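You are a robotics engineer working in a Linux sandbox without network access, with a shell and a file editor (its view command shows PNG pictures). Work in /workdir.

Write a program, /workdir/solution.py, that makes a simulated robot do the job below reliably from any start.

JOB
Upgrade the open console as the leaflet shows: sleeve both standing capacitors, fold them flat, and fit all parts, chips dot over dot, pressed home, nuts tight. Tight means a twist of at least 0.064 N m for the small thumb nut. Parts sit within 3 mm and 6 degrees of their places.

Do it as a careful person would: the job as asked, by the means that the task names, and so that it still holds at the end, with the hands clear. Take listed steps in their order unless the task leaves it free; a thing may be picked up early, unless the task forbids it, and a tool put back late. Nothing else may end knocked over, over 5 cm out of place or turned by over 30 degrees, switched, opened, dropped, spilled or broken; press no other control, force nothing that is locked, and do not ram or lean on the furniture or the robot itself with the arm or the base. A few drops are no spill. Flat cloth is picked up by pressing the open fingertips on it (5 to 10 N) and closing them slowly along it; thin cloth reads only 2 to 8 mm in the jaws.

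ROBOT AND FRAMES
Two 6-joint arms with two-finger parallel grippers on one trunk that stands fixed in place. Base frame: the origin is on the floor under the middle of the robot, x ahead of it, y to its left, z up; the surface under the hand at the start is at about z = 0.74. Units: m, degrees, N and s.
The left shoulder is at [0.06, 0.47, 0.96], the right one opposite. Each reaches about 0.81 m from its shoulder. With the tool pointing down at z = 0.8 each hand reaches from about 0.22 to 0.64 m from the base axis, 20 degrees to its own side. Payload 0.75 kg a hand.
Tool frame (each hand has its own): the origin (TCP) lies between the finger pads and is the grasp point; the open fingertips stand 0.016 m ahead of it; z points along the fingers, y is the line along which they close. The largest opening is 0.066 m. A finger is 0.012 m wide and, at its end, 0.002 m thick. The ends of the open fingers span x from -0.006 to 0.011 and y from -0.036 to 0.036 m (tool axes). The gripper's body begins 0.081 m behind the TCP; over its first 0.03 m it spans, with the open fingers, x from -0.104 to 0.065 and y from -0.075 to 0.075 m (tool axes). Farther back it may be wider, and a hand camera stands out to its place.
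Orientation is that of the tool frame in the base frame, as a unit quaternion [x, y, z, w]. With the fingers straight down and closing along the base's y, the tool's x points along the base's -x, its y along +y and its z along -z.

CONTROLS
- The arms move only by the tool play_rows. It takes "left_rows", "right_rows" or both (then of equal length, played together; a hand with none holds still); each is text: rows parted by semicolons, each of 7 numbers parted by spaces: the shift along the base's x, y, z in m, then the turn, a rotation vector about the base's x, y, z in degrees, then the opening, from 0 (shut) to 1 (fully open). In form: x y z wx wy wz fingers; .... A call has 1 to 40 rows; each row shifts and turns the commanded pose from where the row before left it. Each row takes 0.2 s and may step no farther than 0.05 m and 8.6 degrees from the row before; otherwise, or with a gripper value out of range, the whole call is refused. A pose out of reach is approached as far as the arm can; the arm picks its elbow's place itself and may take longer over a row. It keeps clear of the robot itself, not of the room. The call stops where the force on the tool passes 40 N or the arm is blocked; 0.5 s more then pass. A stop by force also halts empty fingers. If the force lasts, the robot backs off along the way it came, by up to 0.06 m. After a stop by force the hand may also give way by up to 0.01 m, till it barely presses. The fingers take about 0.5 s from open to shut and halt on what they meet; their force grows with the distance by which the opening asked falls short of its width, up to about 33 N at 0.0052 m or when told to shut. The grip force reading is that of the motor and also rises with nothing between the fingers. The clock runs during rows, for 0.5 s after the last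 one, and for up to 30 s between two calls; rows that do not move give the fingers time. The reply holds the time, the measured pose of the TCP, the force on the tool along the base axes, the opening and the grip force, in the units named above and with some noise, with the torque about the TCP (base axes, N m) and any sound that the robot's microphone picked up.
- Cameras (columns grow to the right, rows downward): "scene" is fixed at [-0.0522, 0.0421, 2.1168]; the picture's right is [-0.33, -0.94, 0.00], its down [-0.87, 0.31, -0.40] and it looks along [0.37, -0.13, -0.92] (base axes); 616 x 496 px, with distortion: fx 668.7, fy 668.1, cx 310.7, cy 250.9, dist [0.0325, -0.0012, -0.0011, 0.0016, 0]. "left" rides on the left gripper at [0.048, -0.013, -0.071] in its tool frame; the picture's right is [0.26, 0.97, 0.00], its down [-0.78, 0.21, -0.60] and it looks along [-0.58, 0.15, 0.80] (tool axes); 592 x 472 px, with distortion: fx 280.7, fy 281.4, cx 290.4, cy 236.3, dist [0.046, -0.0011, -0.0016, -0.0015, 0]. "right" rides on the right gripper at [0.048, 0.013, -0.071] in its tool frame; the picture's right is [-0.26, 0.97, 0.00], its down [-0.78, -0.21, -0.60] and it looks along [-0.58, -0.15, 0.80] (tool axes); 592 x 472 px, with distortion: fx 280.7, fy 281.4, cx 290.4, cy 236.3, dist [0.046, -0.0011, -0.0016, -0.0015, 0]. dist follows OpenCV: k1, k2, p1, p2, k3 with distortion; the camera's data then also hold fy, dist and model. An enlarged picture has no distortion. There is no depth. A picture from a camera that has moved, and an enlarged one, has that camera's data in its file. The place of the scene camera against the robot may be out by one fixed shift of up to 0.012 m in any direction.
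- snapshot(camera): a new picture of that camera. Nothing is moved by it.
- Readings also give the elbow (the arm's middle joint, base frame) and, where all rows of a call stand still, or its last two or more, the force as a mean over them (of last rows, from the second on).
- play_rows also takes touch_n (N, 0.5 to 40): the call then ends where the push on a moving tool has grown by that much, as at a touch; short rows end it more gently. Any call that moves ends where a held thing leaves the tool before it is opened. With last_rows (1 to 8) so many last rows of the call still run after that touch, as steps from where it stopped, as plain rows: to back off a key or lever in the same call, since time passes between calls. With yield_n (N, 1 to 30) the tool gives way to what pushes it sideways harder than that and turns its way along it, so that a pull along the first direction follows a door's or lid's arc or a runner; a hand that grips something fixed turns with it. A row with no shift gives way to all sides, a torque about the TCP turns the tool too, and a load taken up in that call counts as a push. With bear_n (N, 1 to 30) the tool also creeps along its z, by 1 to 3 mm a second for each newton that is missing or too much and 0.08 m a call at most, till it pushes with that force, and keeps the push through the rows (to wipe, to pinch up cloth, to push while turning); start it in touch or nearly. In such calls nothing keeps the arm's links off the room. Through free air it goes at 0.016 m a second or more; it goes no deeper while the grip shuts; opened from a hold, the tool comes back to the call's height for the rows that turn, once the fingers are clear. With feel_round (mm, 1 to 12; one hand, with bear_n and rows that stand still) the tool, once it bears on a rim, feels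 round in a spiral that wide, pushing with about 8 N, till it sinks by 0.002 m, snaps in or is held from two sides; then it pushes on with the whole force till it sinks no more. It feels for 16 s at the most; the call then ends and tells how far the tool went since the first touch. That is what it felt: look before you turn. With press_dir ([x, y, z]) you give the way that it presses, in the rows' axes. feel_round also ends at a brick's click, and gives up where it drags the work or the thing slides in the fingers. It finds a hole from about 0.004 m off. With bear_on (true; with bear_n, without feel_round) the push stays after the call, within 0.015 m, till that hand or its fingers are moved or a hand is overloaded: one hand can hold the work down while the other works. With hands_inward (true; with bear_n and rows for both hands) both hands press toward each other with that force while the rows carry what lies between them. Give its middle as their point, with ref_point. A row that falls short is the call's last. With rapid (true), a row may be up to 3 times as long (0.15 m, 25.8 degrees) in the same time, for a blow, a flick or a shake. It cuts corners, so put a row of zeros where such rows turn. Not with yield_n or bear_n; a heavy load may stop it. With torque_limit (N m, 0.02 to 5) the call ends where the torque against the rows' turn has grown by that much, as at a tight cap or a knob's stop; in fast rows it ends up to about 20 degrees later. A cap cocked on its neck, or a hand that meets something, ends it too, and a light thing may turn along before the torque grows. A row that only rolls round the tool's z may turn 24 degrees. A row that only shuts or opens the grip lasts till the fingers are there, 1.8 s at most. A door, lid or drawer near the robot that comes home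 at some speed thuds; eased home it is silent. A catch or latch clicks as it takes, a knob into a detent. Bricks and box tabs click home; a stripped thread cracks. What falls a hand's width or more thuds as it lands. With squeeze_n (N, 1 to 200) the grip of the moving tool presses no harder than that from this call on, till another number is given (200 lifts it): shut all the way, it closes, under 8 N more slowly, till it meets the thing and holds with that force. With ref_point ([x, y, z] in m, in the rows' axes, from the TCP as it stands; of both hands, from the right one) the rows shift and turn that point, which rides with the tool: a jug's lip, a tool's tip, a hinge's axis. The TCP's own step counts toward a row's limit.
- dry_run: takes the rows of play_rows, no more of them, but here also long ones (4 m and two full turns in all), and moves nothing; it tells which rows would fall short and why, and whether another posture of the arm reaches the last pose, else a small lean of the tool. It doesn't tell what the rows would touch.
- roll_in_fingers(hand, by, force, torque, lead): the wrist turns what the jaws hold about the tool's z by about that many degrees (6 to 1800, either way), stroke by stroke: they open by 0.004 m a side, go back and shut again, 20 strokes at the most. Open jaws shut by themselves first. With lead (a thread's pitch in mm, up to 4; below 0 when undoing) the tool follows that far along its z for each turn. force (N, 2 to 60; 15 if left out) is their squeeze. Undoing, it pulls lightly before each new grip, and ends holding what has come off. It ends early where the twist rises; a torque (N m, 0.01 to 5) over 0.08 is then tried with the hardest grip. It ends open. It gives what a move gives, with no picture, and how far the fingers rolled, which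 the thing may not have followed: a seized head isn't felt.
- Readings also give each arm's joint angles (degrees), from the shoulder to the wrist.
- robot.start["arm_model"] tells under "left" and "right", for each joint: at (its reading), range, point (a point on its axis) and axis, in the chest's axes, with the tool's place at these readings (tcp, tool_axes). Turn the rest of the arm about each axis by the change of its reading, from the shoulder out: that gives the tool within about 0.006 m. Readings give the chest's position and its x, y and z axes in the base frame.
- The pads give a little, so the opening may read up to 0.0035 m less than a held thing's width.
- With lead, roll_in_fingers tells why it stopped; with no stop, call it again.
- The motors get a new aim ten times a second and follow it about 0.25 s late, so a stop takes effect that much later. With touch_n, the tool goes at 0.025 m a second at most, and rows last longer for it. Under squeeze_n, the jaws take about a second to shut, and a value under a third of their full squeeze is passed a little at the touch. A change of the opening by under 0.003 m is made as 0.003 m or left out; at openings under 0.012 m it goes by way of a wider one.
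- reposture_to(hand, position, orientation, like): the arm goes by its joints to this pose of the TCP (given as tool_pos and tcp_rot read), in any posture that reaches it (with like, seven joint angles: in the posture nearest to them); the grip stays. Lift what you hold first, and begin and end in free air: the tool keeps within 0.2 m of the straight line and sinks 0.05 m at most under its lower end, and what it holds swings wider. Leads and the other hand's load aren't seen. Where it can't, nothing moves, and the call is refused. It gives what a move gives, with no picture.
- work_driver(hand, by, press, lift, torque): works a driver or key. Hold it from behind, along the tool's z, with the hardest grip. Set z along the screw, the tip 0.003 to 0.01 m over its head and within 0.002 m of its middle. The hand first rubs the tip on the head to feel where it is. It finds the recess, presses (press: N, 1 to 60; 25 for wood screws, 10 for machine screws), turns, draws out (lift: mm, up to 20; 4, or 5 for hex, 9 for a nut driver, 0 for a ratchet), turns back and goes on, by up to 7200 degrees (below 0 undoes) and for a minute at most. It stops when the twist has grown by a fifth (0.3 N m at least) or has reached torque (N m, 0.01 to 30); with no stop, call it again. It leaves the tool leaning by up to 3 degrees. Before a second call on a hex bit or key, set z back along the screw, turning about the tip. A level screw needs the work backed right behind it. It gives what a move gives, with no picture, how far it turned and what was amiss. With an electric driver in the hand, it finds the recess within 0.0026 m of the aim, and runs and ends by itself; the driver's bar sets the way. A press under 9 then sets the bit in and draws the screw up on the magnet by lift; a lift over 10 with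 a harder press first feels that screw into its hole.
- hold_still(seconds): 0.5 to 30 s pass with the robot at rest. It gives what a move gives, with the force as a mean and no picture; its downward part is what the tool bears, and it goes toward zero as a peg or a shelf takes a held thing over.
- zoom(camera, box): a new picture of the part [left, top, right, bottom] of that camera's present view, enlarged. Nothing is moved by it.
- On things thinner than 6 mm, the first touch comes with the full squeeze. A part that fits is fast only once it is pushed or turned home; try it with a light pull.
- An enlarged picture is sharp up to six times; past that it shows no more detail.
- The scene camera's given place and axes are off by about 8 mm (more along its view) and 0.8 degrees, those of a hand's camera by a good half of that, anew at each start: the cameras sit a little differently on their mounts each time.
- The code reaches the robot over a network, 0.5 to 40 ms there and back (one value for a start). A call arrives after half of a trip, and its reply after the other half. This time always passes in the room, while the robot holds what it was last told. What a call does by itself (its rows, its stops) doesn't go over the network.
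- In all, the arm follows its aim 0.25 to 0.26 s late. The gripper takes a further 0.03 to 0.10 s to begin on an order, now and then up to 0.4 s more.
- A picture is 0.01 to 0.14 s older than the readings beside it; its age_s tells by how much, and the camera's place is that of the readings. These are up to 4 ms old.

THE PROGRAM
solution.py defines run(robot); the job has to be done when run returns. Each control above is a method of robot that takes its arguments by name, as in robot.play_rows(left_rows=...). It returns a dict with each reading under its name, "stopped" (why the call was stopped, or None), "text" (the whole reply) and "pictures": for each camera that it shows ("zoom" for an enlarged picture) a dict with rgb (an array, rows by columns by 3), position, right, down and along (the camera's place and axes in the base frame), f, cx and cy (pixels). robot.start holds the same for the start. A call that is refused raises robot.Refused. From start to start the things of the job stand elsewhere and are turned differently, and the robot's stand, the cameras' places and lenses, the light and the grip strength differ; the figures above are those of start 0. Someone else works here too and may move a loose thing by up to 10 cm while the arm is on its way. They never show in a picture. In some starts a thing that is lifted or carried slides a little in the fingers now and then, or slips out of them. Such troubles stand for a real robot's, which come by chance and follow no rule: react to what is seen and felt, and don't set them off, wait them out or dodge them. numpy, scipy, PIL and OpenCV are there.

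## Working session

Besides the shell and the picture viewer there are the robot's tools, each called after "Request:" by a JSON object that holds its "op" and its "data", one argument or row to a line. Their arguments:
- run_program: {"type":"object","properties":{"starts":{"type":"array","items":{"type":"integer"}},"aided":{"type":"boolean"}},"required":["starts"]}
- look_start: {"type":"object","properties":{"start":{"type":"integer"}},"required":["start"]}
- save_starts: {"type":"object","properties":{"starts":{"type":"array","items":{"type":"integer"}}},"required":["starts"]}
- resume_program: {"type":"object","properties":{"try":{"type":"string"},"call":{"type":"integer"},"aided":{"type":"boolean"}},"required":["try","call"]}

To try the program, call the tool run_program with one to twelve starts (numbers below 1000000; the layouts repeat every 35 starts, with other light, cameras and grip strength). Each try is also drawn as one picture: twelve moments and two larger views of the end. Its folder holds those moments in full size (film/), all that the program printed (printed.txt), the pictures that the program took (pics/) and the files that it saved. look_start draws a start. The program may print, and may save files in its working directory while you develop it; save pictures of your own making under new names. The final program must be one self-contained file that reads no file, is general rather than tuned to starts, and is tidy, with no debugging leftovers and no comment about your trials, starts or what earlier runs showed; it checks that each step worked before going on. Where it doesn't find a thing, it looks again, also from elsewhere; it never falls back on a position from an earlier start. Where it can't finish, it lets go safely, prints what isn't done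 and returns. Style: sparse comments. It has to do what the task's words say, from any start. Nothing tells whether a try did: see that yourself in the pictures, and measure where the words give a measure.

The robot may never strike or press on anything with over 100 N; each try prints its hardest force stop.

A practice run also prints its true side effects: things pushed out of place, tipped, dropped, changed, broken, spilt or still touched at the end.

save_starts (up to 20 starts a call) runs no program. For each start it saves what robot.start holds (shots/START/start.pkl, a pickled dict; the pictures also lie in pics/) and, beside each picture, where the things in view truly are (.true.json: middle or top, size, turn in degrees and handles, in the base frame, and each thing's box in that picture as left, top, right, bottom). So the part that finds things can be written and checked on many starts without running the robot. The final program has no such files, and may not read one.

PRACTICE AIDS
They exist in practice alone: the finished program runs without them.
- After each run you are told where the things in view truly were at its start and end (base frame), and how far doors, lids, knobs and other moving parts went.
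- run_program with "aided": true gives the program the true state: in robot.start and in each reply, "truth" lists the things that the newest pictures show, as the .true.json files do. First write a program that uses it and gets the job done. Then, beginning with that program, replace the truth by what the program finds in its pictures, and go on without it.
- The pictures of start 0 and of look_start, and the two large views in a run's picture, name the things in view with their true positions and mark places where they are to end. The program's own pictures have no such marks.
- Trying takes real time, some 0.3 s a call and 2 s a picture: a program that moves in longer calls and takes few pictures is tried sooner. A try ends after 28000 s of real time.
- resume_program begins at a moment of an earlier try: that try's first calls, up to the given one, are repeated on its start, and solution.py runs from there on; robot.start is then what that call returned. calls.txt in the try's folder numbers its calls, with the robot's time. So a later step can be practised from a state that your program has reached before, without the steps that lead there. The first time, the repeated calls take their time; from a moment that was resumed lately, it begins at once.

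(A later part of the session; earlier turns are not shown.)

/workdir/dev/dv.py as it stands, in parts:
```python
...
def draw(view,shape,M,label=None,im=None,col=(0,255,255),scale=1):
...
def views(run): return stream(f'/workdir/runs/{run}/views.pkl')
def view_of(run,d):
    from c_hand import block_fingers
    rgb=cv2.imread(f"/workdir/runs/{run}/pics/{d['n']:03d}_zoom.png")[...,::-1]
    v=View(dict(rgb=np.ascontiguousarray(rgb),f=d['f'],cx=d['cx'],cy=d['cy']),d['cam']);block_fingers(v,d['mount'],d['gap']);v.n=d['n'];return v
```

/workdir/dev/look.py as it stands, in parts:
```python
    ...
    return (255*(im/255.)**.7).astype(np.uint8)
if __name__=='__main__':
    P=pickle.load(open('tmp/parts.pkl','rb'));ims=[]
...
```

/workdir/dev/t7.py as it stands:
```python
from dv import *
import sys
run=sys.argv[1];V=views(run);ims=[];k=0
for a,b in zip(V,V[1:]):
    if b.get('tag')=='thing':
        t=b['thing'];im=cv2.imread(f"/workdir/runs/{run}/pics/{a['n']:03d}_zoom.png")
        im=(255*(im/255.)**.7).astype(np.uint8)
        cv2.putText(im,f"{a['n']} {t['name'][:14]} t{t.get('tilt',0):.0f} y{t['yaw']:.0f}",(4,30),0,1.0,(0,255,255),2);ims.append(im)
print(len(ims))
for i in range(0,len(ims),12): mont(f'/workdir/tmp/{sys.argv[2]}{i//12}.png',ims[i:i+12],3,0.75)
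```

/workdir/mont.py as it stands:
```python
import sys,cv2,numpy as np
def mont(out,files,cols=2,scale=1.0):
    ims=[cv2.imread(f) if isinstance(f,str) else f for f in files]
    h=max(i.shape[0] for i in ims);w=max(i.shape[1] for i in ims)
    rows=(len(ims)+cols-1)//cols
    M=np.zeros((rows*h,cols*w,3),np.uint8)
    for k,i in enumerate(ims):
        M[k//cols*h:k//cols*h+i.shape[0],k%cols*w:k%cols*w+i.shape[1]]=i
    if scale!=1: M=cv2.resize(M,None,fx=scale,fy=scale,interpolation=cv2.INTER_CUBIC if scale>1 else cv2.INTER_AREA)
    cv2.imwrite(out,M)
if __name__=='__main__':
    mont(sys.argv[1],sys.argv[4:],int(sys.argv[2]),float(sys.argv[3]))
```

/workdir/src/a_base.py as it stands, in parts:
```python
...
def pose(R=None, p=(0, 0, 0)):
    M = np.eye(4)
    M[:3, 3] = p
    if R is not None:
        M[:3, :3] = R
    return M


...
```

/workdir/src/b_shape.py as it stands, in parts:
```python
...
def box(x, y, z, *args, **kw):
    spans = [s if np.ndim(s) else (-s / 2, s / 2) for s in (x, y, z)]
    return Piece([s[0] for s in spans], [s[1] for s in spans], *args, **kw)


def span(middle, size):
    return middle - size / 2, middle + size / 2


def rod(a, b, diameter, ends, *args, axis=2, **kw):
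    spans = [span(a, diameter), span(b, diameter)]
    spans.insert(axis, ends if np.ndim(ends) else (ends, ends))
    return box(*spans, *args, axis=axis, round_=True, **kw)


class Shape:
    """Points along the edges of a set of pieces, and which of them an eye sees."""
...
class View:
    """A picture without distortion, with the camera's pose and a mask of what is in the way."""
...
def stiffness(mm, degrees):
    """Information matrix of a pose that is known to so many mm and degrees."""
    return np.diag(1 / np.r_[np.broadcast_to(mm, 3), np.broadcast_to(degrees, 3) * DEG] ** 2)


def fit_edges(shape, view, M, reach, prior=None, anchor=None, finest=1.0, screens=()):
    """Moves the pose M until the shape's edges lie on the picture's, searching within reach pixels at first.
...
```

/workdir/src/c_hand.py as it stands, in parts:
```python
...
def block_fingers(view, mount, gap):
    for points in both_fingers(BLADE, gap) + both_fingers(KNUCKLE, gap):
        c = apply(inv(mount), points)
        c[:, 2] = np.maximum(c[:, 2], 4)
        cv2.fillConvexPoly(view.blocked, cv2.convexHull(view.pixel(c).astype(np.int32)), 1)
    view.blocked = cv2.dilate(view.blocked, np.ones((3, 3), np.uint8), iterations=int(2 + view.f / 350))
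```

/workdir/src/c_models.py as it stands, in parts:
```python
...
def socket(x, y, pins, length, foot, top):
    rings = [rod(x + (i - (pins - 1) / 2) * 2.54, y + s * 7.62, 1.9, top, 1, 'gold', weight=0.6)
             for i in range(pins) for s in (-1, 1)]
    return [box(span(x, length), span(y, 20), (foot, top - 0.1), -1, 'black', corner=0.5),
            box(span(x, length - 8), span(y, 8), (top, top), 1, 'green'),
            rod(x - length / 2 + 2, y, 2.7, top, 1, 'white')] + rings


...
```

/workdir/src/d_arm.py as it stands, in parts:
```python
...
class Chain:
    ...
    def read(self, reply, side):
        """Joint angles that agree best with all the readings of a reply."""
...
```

```bash
cd /workdir; ls runs/007_start5 runs/007_start5/pics | head -40; ls runs/007_start5/pics | wc -l; head -20 runs/007_start5/calls.txt | cut -c1-200; du -sh runs; df -h . | tail -1
```

```text
runs/007_start5:
calls.txt
dbg
film
film.png
log.txt
pics
printed.txt
replies.pkl
solution.py
views.pkl

runs/007_start5/pics:
000_left.json
000_left.png
000_right.json
000_right.png
000_scene.json
000_scene.png
006_zoom.json
006_zoom.png
009_zoom.json
009_zoom.png
012_zoom.json
012_zoom.png
016_zoom.json
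016_zoom.png
020_zoom.json
020_zoom.png
024_zoom.json
024_zoom.png
029_zoom.json
029_zoom.png
034_zoom.json
034_zoom.png
038_zoom.json
038_zoom.png
044_zoom.json
044_zoom.png
050_zoom.json
160
1 1.4 s reposture_to
2 3.9 s reposture_to
3 4.8 s play_rows
4 5.8 s hold_still
5 5.8 s zoom
6 6.8 s play_rows
7 7.8 s hold_still
8 7.8 s zoom
9 9.2 s play_rows
10 10.2 s hold_still
11 10.2 s zoom
12 11.4 s play_rows
13 12.4 s hold_still
14 12.4 s zoom
15 19.9 s play_rows
16 20.9 s hold_still
17 21.0 s zoom
18 29.0 s play_rows
19 30.1 s hold_still
20 30.1 s zoom
1.1G	runs
/dev/vda        252G  2.7G   79G   4% /
```

```bash
cd /workdir/dev; python3 - <<'E'
s=open('dv.py').read()
s=s[:s.index('def view_of')]+'''import glob,functools,os
@functools.lru_cache(None)
def picfiles(run):
    calls=[int(l.split()[0]) for l in open(f'/workdir/runs/{run}/calls.txt') if l.split()[-1]=='zoom']
    files=sorted(glob.glob(f'/workdir/runs/{run}/pics/*_zoom.png'),key=lambda f:int(os.path.basename(f).split('_')[0]))
    return dict(zip(calls,files))
def view_of(run,d):
    from c_hand import block_fingers
    rgb=cv2.imread(picfiles(run)[d['n']])[...,::-1]
    v=View(dict(rgb=np.ascontiguousarray(rgb),f=d['f'],cx=d['cx'],cy=d['cy']),d['cam']);block_fingers(v,d['mount'],d['gap']);v.n=d['n'];return v
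'''
open('dv.py','w').write(s)
s=open('t7.py').read().replace('''f"/workdir/runs/{run}/pics/{a['n']:03d}_zoom.png"''',"picfiles(run)[a['n']]")
open('t7.py','w').write(s)
E
python3 t7.py 007_start5 a; python3 t7.py 007_start7 b
```

```text
45
24
```

View /workdir/tmp/a0.png

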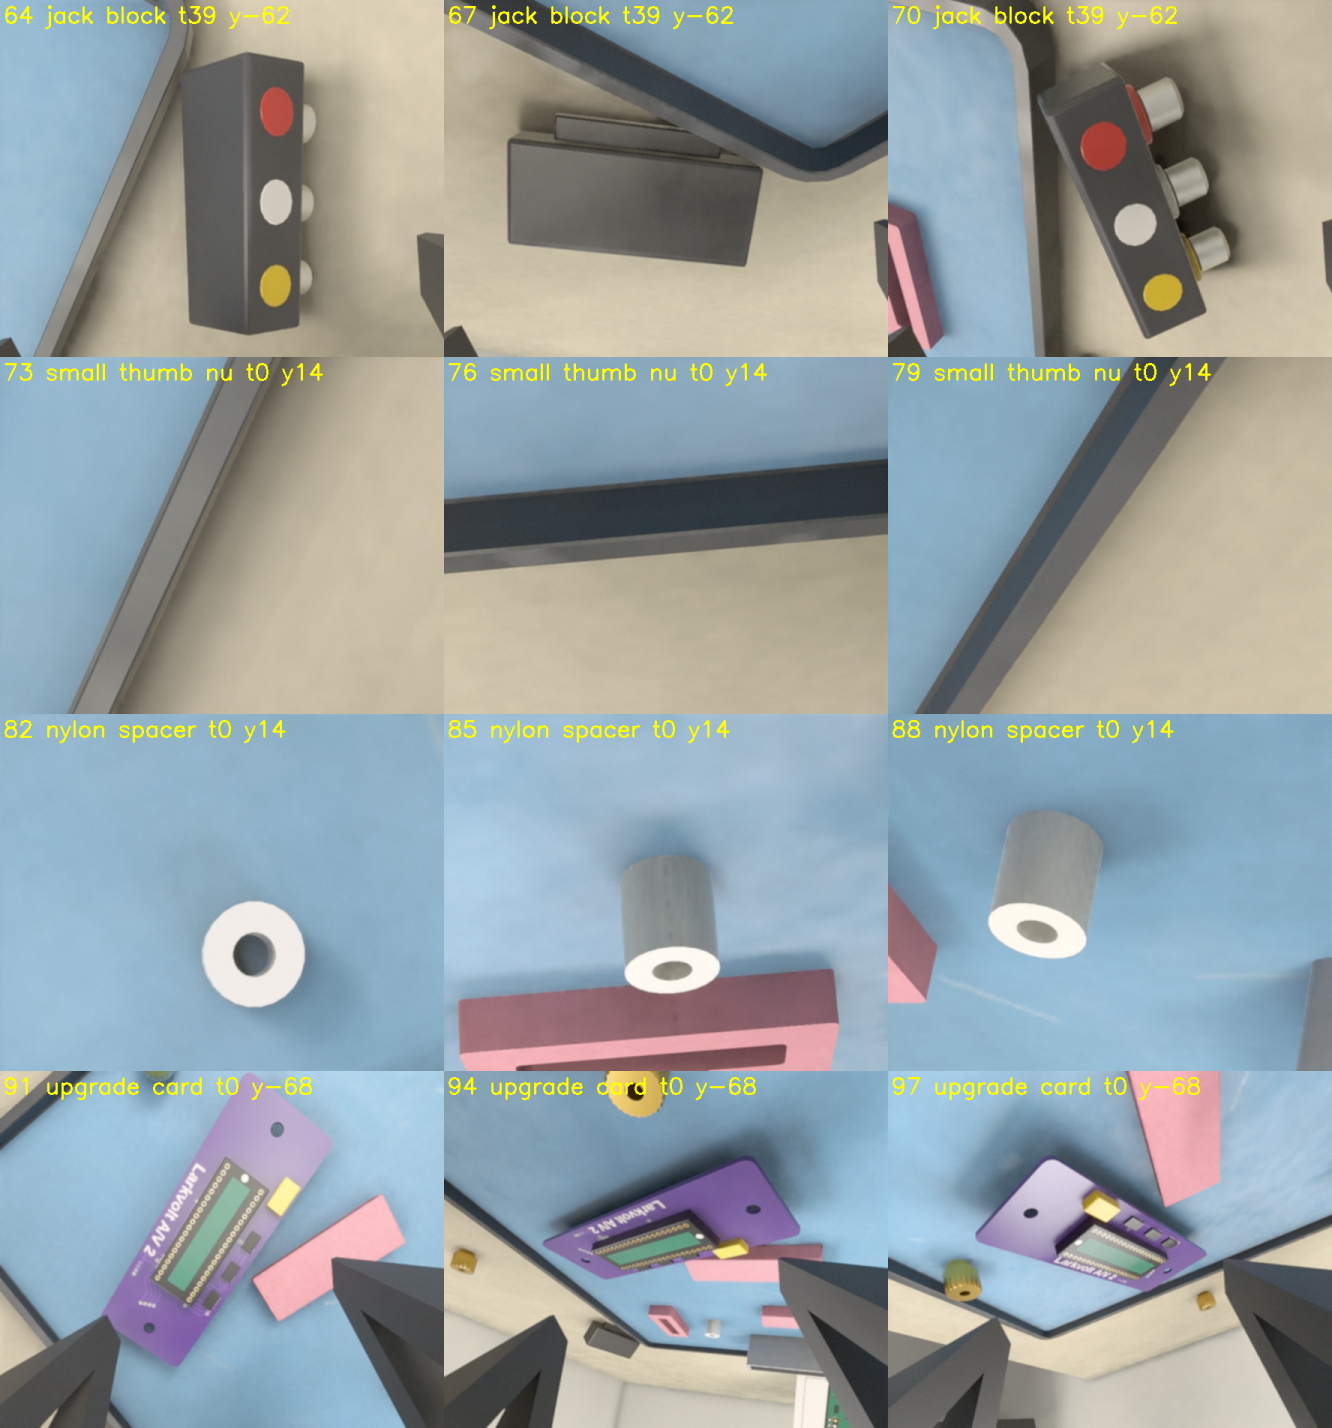

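View /workdir/tmp/a1.png

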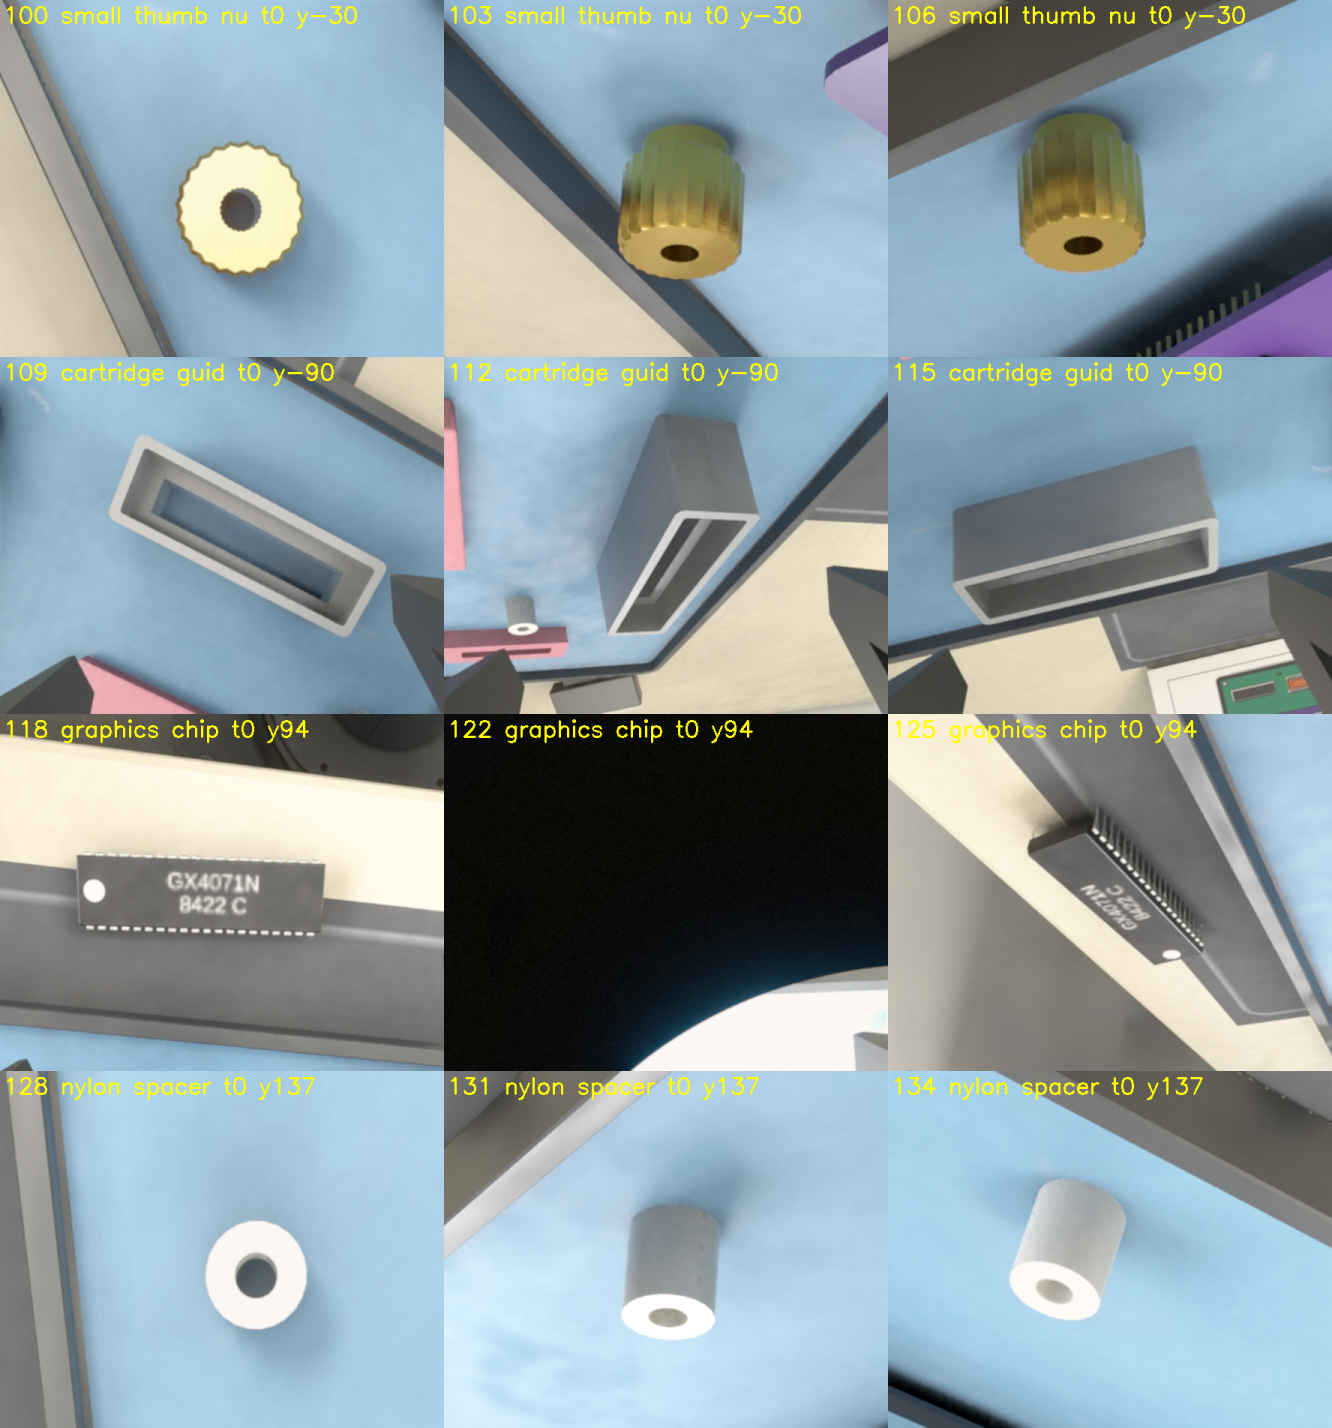

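View /workdir/tmp/a2.png

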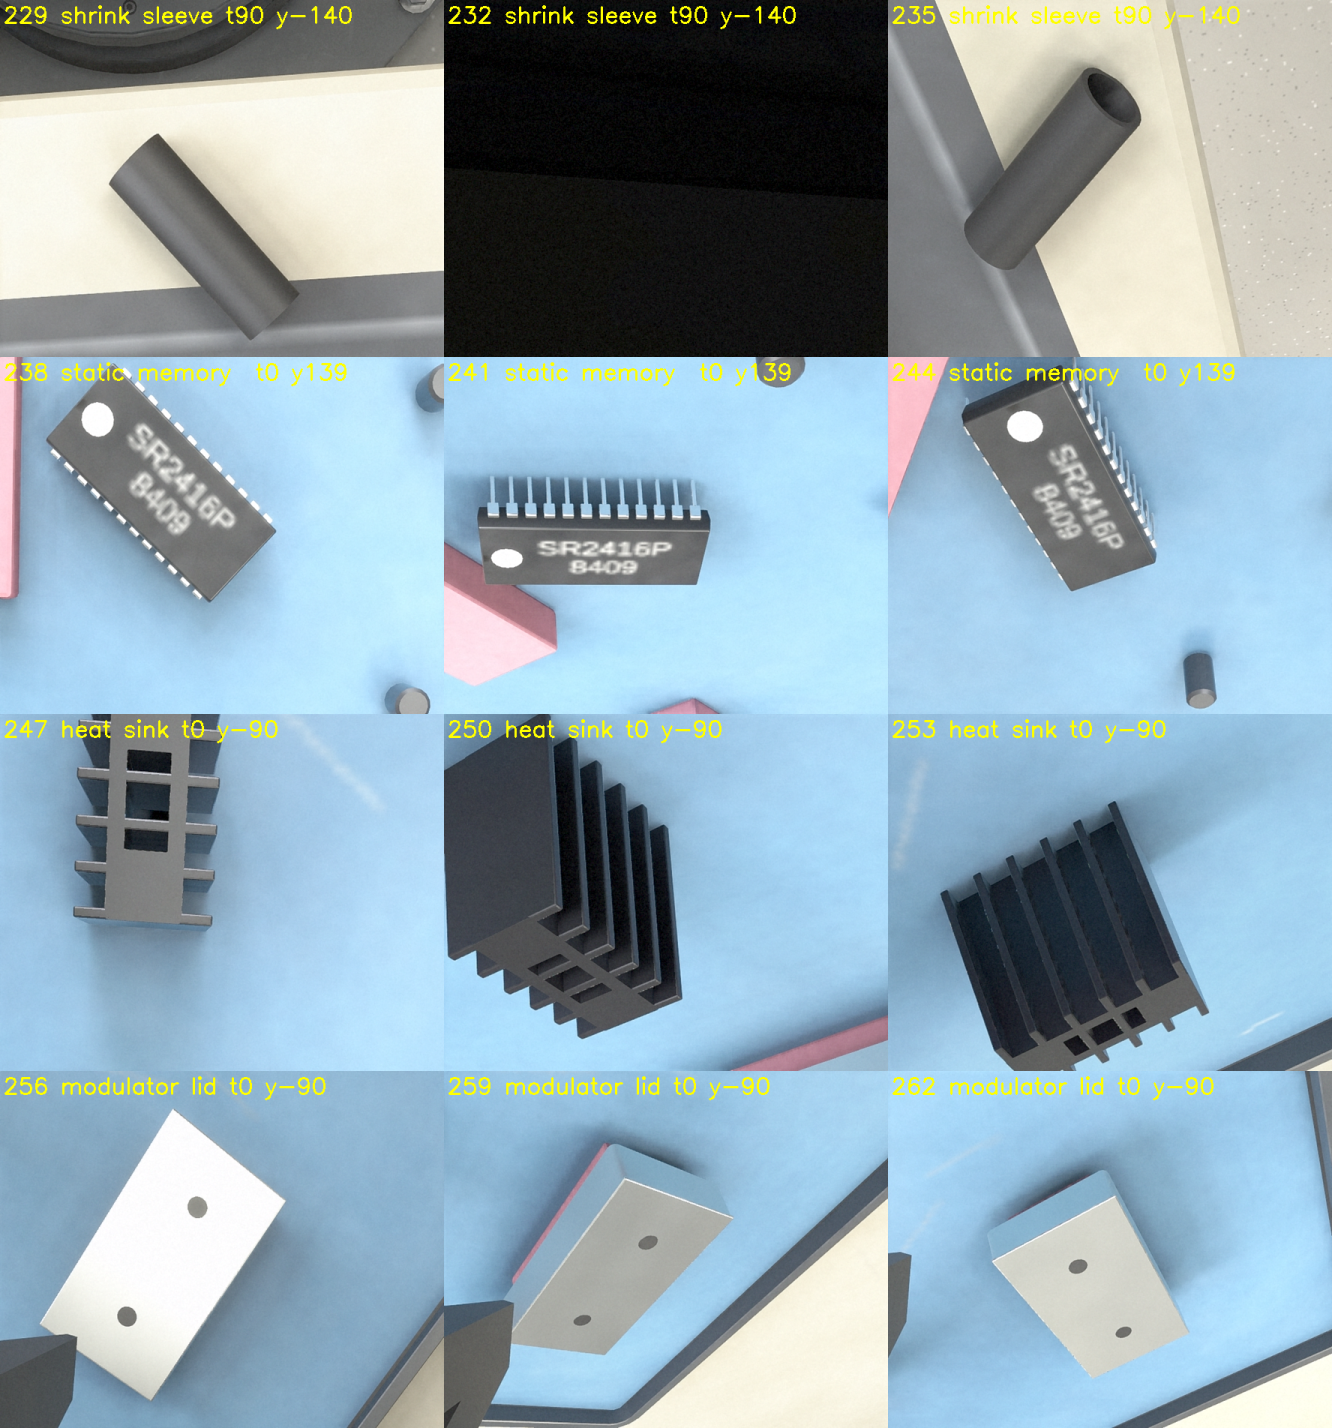

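View /workdir/tmp/a3.png

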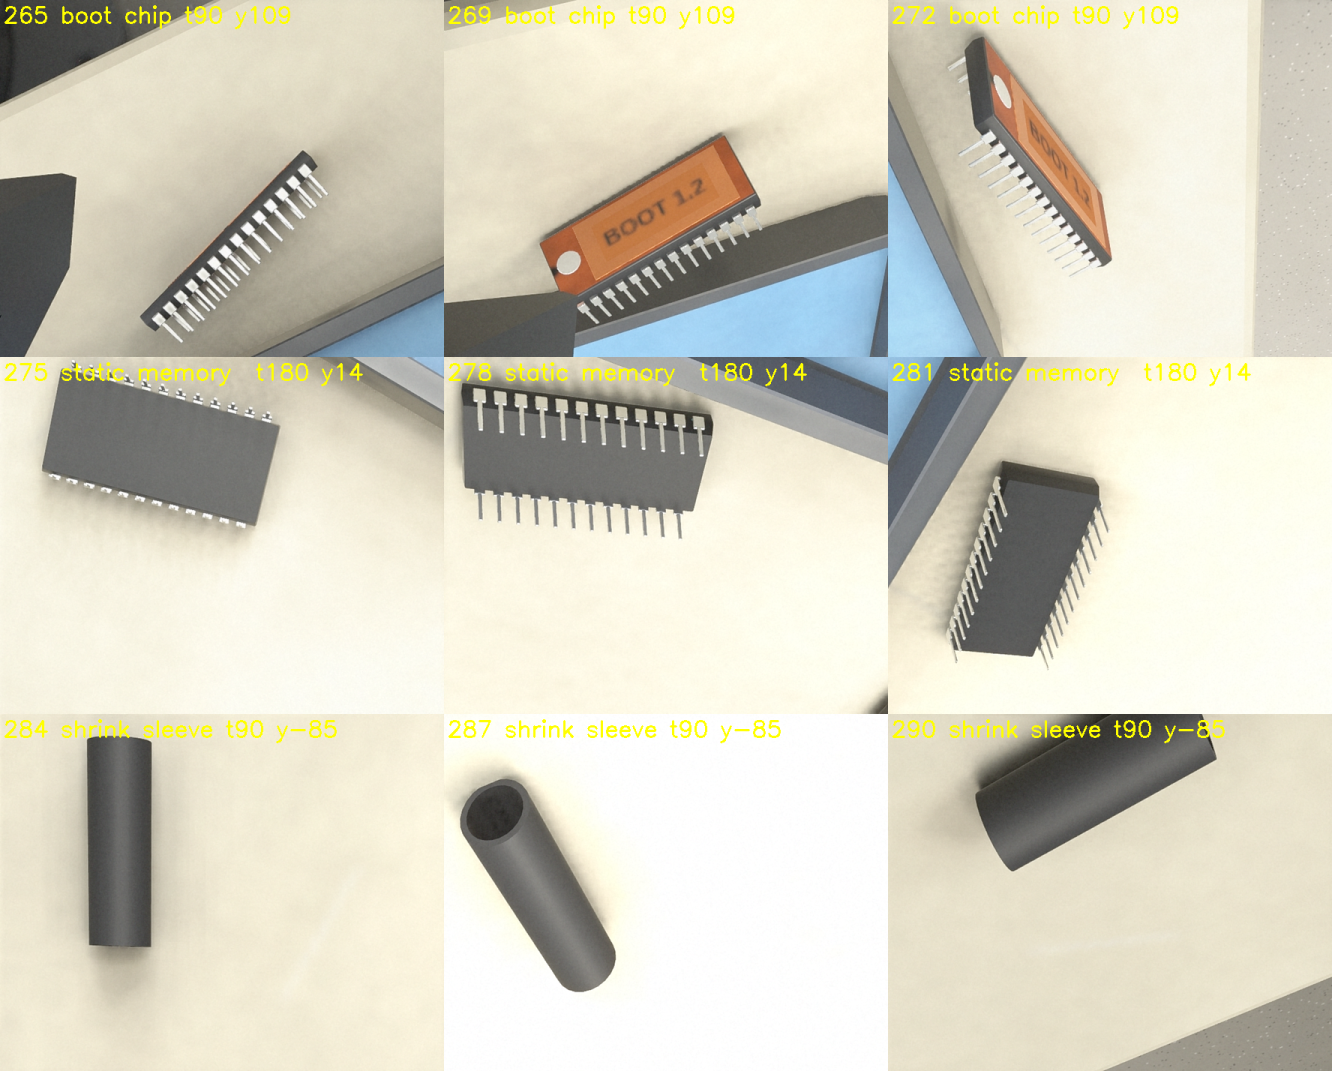

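View /workdir/tmp/b0.png

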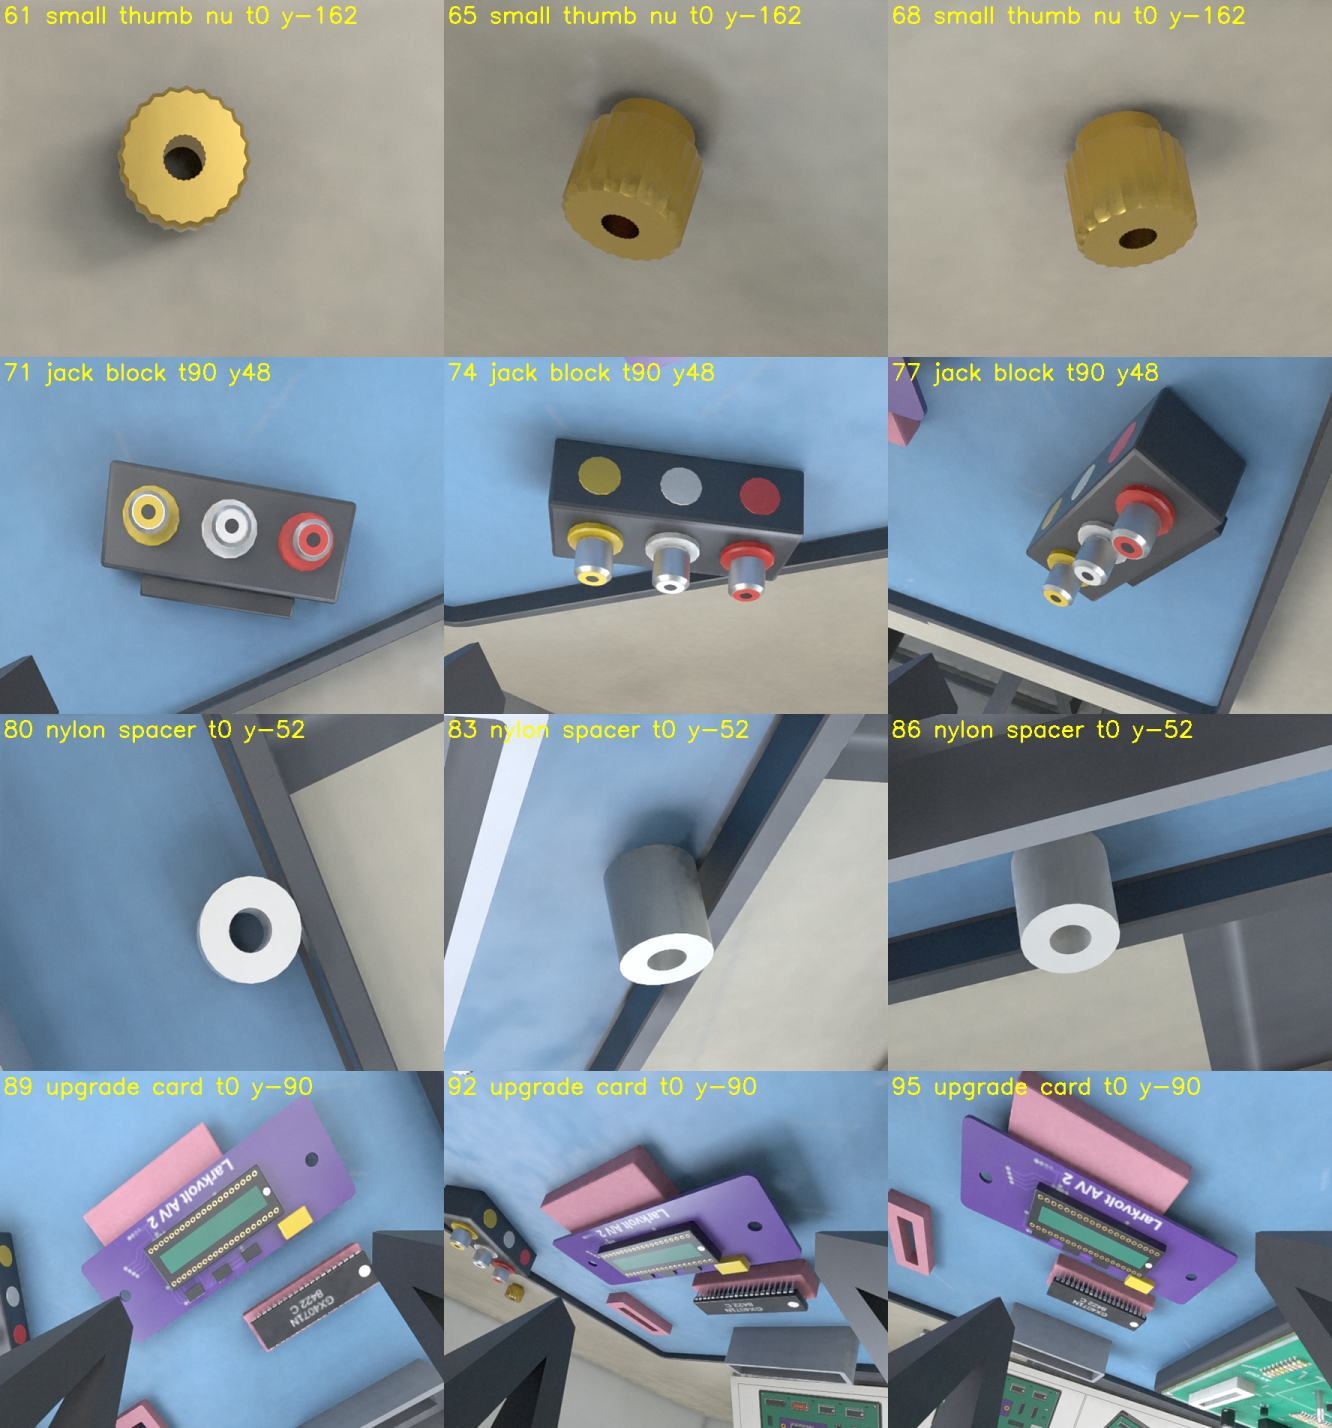

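```bash
cd /workdir; cat dev/ba.py; cat > dev/t8.py <<'E'
from dv import *
for run in ('007_start5','007_start7'):
    V=views(run)
    for a,b in zip(V,V[1:]):
        if b.get('tag')=='thing' and a['n'] in (64,82,91,100,109,118,122,229,232,238,247,256,265,275,284,71,89,98,107):
            print(run[-1],a['n'],a['cam'][:3,3],{k:v for k,v in b['thing'].items() if k not in('box',)})
E
cd dev; python3 t8.py
```

```text
from dv import *
def ba(pieces,views,poses,groups=None,iters=6,reach=(12,8,6,6,4,4),sig=1.5,step=1.5,fixed={},screens=None):
    # groups: list of lists of piece indices that share one change of middle and size
    ing={k for g in (groups or []) for k in g}
    groups=(groups or [])+[[k] for k in range(len(pieces)) if k not in ing]
    gid=np.zeros(len(pieces),int)
    for j,g in enumerate(groups): gid[g]=j
    G=len(groups);tot=np.zeros(6*G)
    for it in range(iters):
        S=Shape(pieces,step)
        H=np.zeros((6*G,6*G));b=np.zeros(6*G);sc=[]
        mid=np.array([(p.lo+p.hi)/2 for p in pieces]);sz=np.array([p.hi-p.lo for p in pieces])
        for k,v in enumerate(views):
            f=fit_edges(S,v,poses[k],5);poses[k]=f.pose;sc.append(f.score)
            L=inv(v.camera)@f.pose
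            P,al,out,tone,w,size,own=S.edges(inv(L)[:3,3],lambda P:v.free(v.pixel(apply(L,P))))
            c,u,n=project_edges(v,L,P,al,out)
            st=max(1,reach[it]/6)
            off,s=find_steps(v,u,n,tone,st)
            ww=s*np.exp(-.5*(off/(reach[it]/2.5))**2);t=ww.sum(1)+1e-9
            r=(ww*off).sum(1)/t;tr=w*t/(t+.15)/4
            pull=np.c_[n,-np.sum(n*c[:,:2],1)/c[:,2]]*v.f/c[:,2:]@L[:3,:3]
            Jp=np.c_[pull,np.cross(P,pull)]
            fr=(P-mid[own])/np.maximum(sz[own],1e-6)*(sz[own]>1e-6)
            Js=pull*fr
            for j,p in enumerate(pieces):
                if p.round:
                    m=own==j;a,bb=(p.axis+1)%3,(p.axis+2)%3
                    Js[m,a]+=Js[m,bb];Js[m,bb]=0
            J=np.zeros((len(P),6*G))
            for d in range(3):
                J[np.arange(len(P)),6*gid[own]+d]=pull[:,d];J[np.arange(len(P)),6*gid[own]+3+d]=Js[:,d]
            A=Jp.T*tr@Jp+1e-6*np.eye(6);Bm=Jp.T*tr@J
            K=np.linalg.solve(A,Bm)
            H+=J.T*tr@J-Bm.T@K;b+=J.T@(tr*r)-K.T@(Jp.T@(tr*r))
        pr=np.full(6*G,1/sig**2)
        for k,idx in fixed.items(): pr[6*gid[k]+np.array(idx)]=1e7
        x=np.linalg.solve(H+np.diag(pr),b-pr*tot);tot+=x
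        for j,p in enumerate(pieces):
            d=x[6*gid[j]:6*gid[j]+6].copy()
            if p.round: d[3+(p.axis+2)%3]=d[3+(p.axis+1)%3]
            s=np.where(sz[j]>1e-6,np.maximum(sz[j]+d[3:],0.2),0)
            p.lo=mid[j]+d[:3]-s/2;p.hi=mid[j]+d[:3]+s/2
        print('it',it,'score',np.mean(sc).round(3),np.min(sc).round(2))
    return groups
def report(p,name=''):
    m=(p.lo+p.hi)/2;s=p.hi-p.lo
    print(f"{name:8s}{'rod' if p.round else 'box'} mid {m[0]:7.2f} {m[1]:7.2f} {m[2]:6.2f} size {s[0]:6.2f} {s[1]:6.2f} {s[2]:5.2f}  z {p.lo[2]:.2f}..{p.hi[2]:.2f}")
5 64 [ 566.89 -443.37  898.48] {'name': 'jack block', 'centre': [0.574, -0.437, 0.749], 'size': [0.026, 0.054, 0.027], 'yaw': -62.0, 'tilt': 39, 'foot_top_z': [0.73, 0.767]}
5 82 [ 511.04 -326.28  900.77] {'name': 'nylon spacer', 'centre': [0.519, -0.321, 0.751], 'size': [0.011, 0.011, 0.011], 'yaw': 14.0, 'tilt': 0, 'foot_top_z': [0.745, 0.756]}
5 91 [ 393.23 -322.56  902.36] {'name': 'upgrade card', 'centre': [0.385, -0.321, 0.753], 'size': [0.108, 0.04, 0.016], 'yaw': -68.0, 'tilt': 0, 'foot_top_z': [0.745, 0.761]}
5 100 [ 314.69 -307.2   901.99] {'name': 'small thumb nut', 'centre': [0.323, -0.302, 0.751], 'size': [0.013, 0.013, 0.013], 'yaw': -30.0, 'tilt': 0, 'foot_top_z': [0.745, 0.758]}
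5 109 [ 550.02 -270.01  906.64] {'name': 'cartridge guide', 'centre': [0.555, -0.26, 0.758], 'size': [0.072, 0.022, 0.026], 'yaw': -90.0, 'tilt': 0, 'foot_top_z': [0.745, 0.771]}
5 118 [ 288.1  -175.48  894.73] {'name': 'graphics chip', 'centre': [0.278, -0.173, 0.744], 'size': [0.053, 0.016, 0.008], 'yaw': 94.0, 'tilt': 0, 'foot_top_z': [0.74, 0.748]}
5 122 [ 164.03 -119.92  841.42] {'name': 'graphics chip', 'centre': [0.278, -0.173, 0.744], 'size': [0.053, 0.016, 0.008], 'yaw': 94.0, 'tilt': 0, 'foot_top_z': [0.74, 0.748]}
5 229 [279.36  60.53 896.15] {'name': 'shrink sleeve', 'centre': [0.269, 0.058, 0.744], 'size': [0.008, 0.008, 0.026], 'yaw': -140.0, 'tilt': 90, 'foot_top_z': [0.74, 0.748]}
5 232 [157.89   9.19 845.17] {'name': 'shrink sleeve', 'centre': [0.269, 0.058, 0.744], 'size': [0.008, 0.008, 0.026], 'yaw': -140.0, 'tilt': 90, 'foot_top_z': [0.74, 0.748]}
5 238 [408.32 159.1  916.2 ] {'name': 'static memory chip', 'centre': [0.399, 0.151, 0.749], 'size': [0.032, 0.016, 0.008], 'yaw': 139.0, 'tilt': 0, 'foot_top_z': [0.745, 0.753]}
5 247 [526.42 164.93 920.65] {'name': 'heat sink', 'centre': [0.52, 0.155, 0.757], 'size': [0.026, 0.016, 0.025], 'yaw': -90.0, 'tilt': 0, 'foot_top_z': [0.745, 0.77]}
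5 256 [540.16 255.48 913.53] {'name': 'modulator lid', 'centre': [0.52, 0.245, 0.757], 'size': [0.031, 0.055, 0.01], 'yaw': -90.0, 'tilt': 0, 'foot_top_z': [0.752, 0.762]}
5 265 [297.58 256.22 906.76] {'name': 'boot chip', 'centre': [0.288, 0.254, 0.748], 'size': [0.037, 0.016, 0.008], 'yaw': 109.0, 'tilt': 90, 'foot_top_z': [0.74, 0.756]}
5 275 [385.9  338.48 934.9 ] {'name': 'static memory chip', 'centre': [0.387, 0.332, 0.744], 'size': [0.032, 0.016, 0.008], 'yaw': 14.0, 'tilt': 180, 'foot_top_z': [0.74, 0.748]}
5 284 [314.1  386.36 933.36] {'name': 'shrink sleeve', 'centre': [0.307, 0.375, 0.744], 'size': [0.008, 0.008, 0.026], 'yaw': -85.0, 'tilt': 90, 'foot_top_z': [0.74, 0.748]}
7 71 [ 400.53 -379.75  908.11] {'name': 'jack block', 'centre': [0.41, -0.373, 0.758], 'size': [0.026, 0.054, 0.027], 'yaw': 48.0, 'tilt': 90, 'foot_top_z': [0.745, 0.771]}
7 89 [ 454.81 -276.34  902.34] {'name': 'upgrade card', 'centre': [0.444, -0.274, 0.753], 'size': [0.108, 0.04, 0.016], 'yaw': -90.0, 'tilt': 0, 'foot_top_z': [0.745, 0.761]}
7 98 [ 365.76 -262.51  899.65] {'name': 'small thumb nut', 'centre': [0.36, -0.271, 0.751], 'size': [0.013, 0.013, 0.013], 'yaw': 71.0, 'tilt': 0, 'foot_top_z': [0.745, 0.758]}
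```

View /workdir/tmp/b1.png

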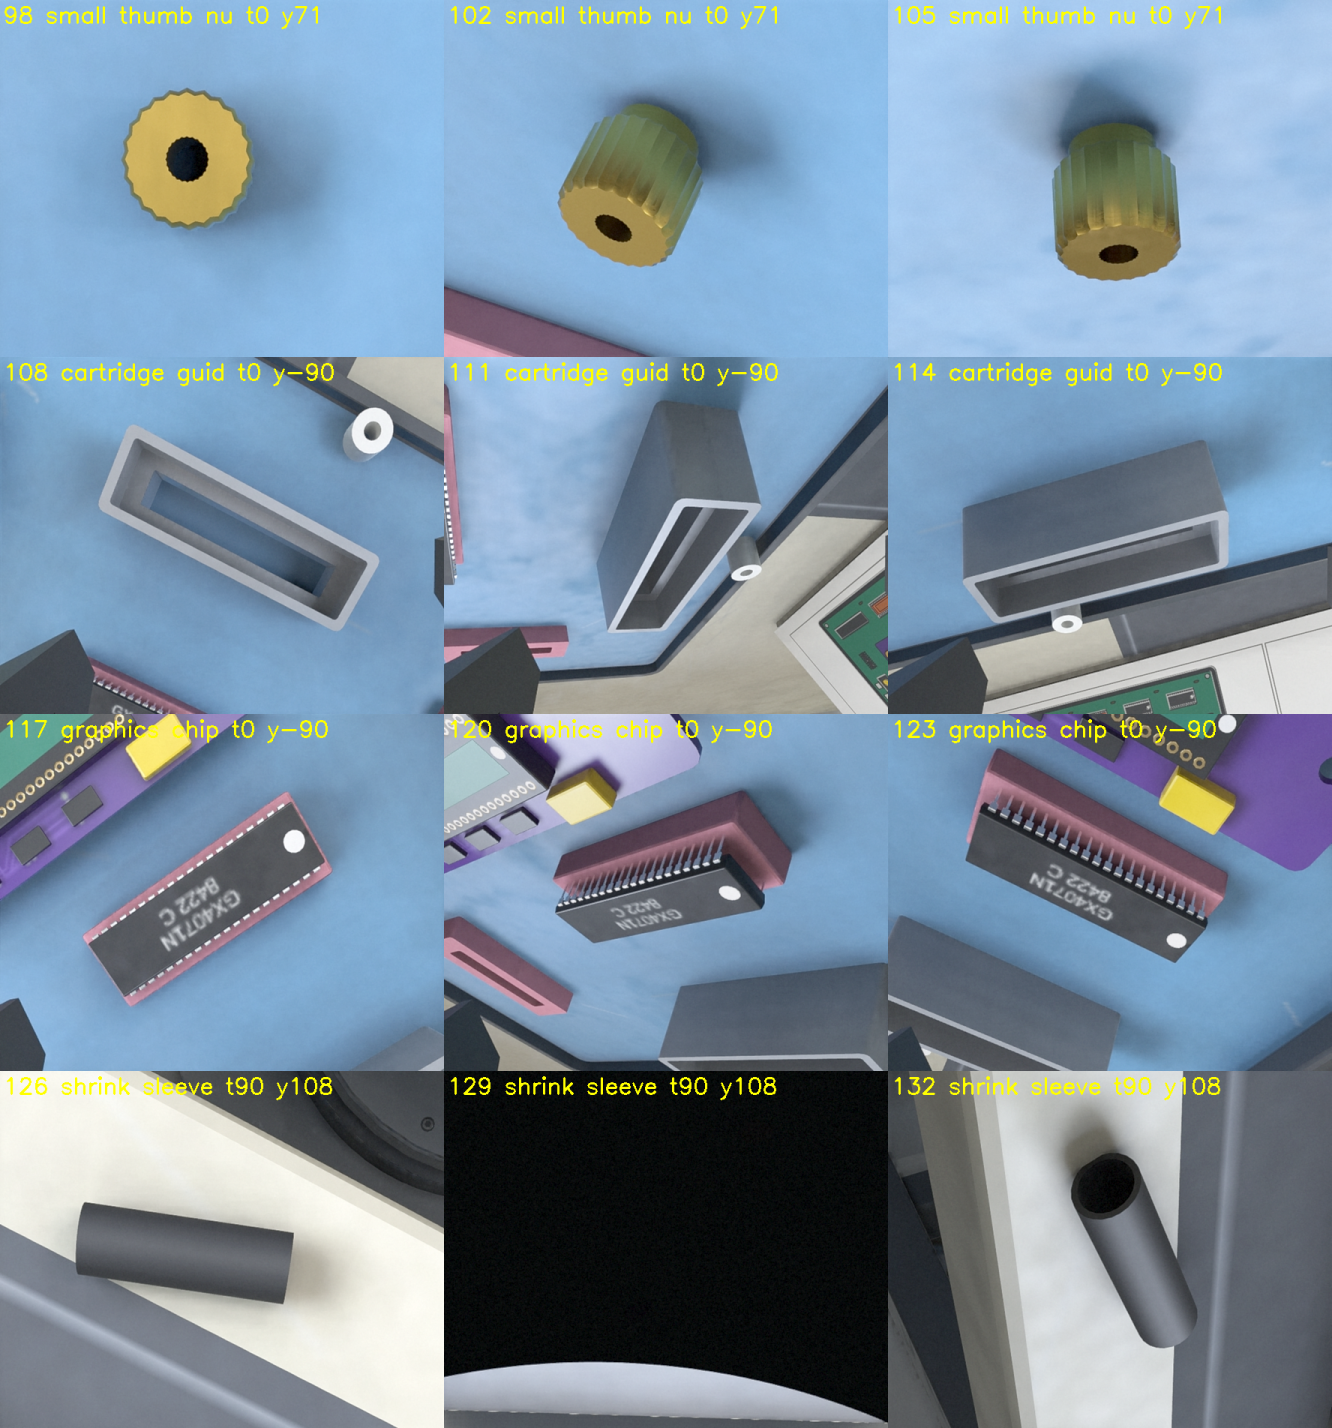

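```bash
cd /workdir
cat > dev/pm0.py <<'E'
from dv import *
from ba import *
from c_models import *
def chip(pins,L):
    P=[box(L,13.8,(4.4,8.1),-1),rod(-L/2+3.7,0,4.7,8.15,1)]
    P+=[box(span((i-(pins-1)/2)*2.54,1.5),span(s*7.4,0.9),(4,6.3),1) for i in range(pins) for s in(-1,1)]
    P+=[box(span((i-(pins-1)/2)*2.54,.5),span(s*7.62,0.4),(0,4),0,weight=.3) for i in range(pins) for s in(-1,1)]
    n=2*pins
    return P,[list(range(2,2+n,2)),list(range(3,2+n,2)),list(range(2+n,2+2*n,2)),list(range(3+n,2+2*n,2))]
def card():
    P=[box(108,40,(9.6,11.2),0,corner=3),rod(-45,0,4.4,11.25,0),rod(45,0,4.4,11.25,0),box(span(-27,10),span(15.5,6),(11.2,15),1)]
    P+=[box(span(x,6),span(15,4.5),(11.2,12.8),-1) for x in(-8,5,17)]
    P+=socket(0,0,20,53,11.2,15.7)
    return P,[list(range(10,50))]
M=dict(memory=lambda:chip(12,31.6),boot=lambda:chip(14,36.7),graphics=lambda:chip(20,52.5),card=card,
 lid=lambda:([box(31,55,(0,10),0),rod(0,-14,4,10.05,-1),rod(0,14,4,10.05,-1)],[]),
 sink=lambda:([box(24,8.6,(0,25),-1)]+[box(span((i-2.5)*5,1),16,(0,25),-1) for i in range(6)]+[box(10.6,5,(25.1,25.1),-1)],[]),
 guide=lambda:([box(72,22,(0,26),0,corner=2),box(67,17,(26.05,26.05),-1,corner=1)],[]),
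 jack=lambda:([box(14,54,(5,27),-1),box(4.5,35,(0,5),-1)]+[rod(0,y,9.5,27.05,1) for y in(-18,0,18)]+[rod(y,17,12,(7,9),1,axis=0) for y in(-18,0,18)]+[rod(y,17,8.3,(9,19),0,axis=0) for y in(-18,0,18)],[]),
 spacer=lambda:([rod(0,0,11,(0,11),0),rod(0,0,4.4,11.05,-1)],[]),
 nut=lambda:([rod(0,0,13,(3.5,13),0),rod(0,0,9.5,(0,3.5),0),rod(0,0,4,13.05,-1)],[]),
 sleeve=lambda:([rod(0,0,8,(0,26),-1),rod(0,0,6.6,26.05,-1),rod(0,0,6.6,-0.05,-1,facing=-1)],[]))
def groups_of(key):
    out=[]
    for run in ('007_start5','007_start7'):
        V=views(run);cur={}
        for a,b in zip(V,V[1:]):
            if b.get('tag')=='thing' and key in b['thing']['name'] and a['cam'][0,3]>190 and not(run[-1]=='5' and 73<=a['n']<=79):
                cur.setdefault(str(b['thing']['centre']),[b['thing']]).append(view_of(run,a))
        out+=list(cur.values())
    return out
def init(S,t,vs):
    c=np.array(t['centre'])*1000;mid=(S.lo+S.hi)/2;best=None
    tl=t['tilt']*DEG
    Rs=[rot(EZ,t['yaw']*DEG)] if tl==0 else [rot(EZ,(t['yaw']+k)*DEG)@rot(ax,s*tl) for k in(0,90,180,270) for ax in(EX,EY) for s in(-1,1)]
    for R in Rs:
      for d in ([0,0],[7,2],[-7,0],[7,7]) :
        P=pose(R,c+np.r_[d,0]-R@mid);sc=[]
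        pr=stiffness([8,8,8],5)
        for v in vs:
            f=fit_edges(S,v,P,30*v.f/1000,pr,P if sc else None,1.5);P=f.pose;pr=stiffness(2,1.5);sc.append(f.score)
        if best is None or np.mean(sc)>best[0]: best=np.mean(sc),P
    return best
if __name__=='__main__':
    ims=[]
    for key in sys.argv[1:]:
        P,G=M[key]();S=Shape(P,1.0);VS=[];PS=[];gi=[]
        for j,(t,*vs) in enumerate(groups_of(key)):
            sc,X=init(S,t,vs)
            for v in vs: VS.append(v);PS.append(fit_edges(S,v,X,14,stiffness(2,1.5)).pose);gi.append(j)
        pickle.dump((PS,gi),open(f'/workdir/tmp/pm_{key}.pkl','wb'))
        ims+=[draw(v,S,X,f'{key} {k}') for k,(v,X) in enumerate(zip(VS,PS))]
    mont('/workdir/tmp/a.png',ims,5,0.55)
E
cd dev; OMP_NUM_THREADS=1 python3 pm0.py memory boot graphics card jack
```

```text
(no output)
```

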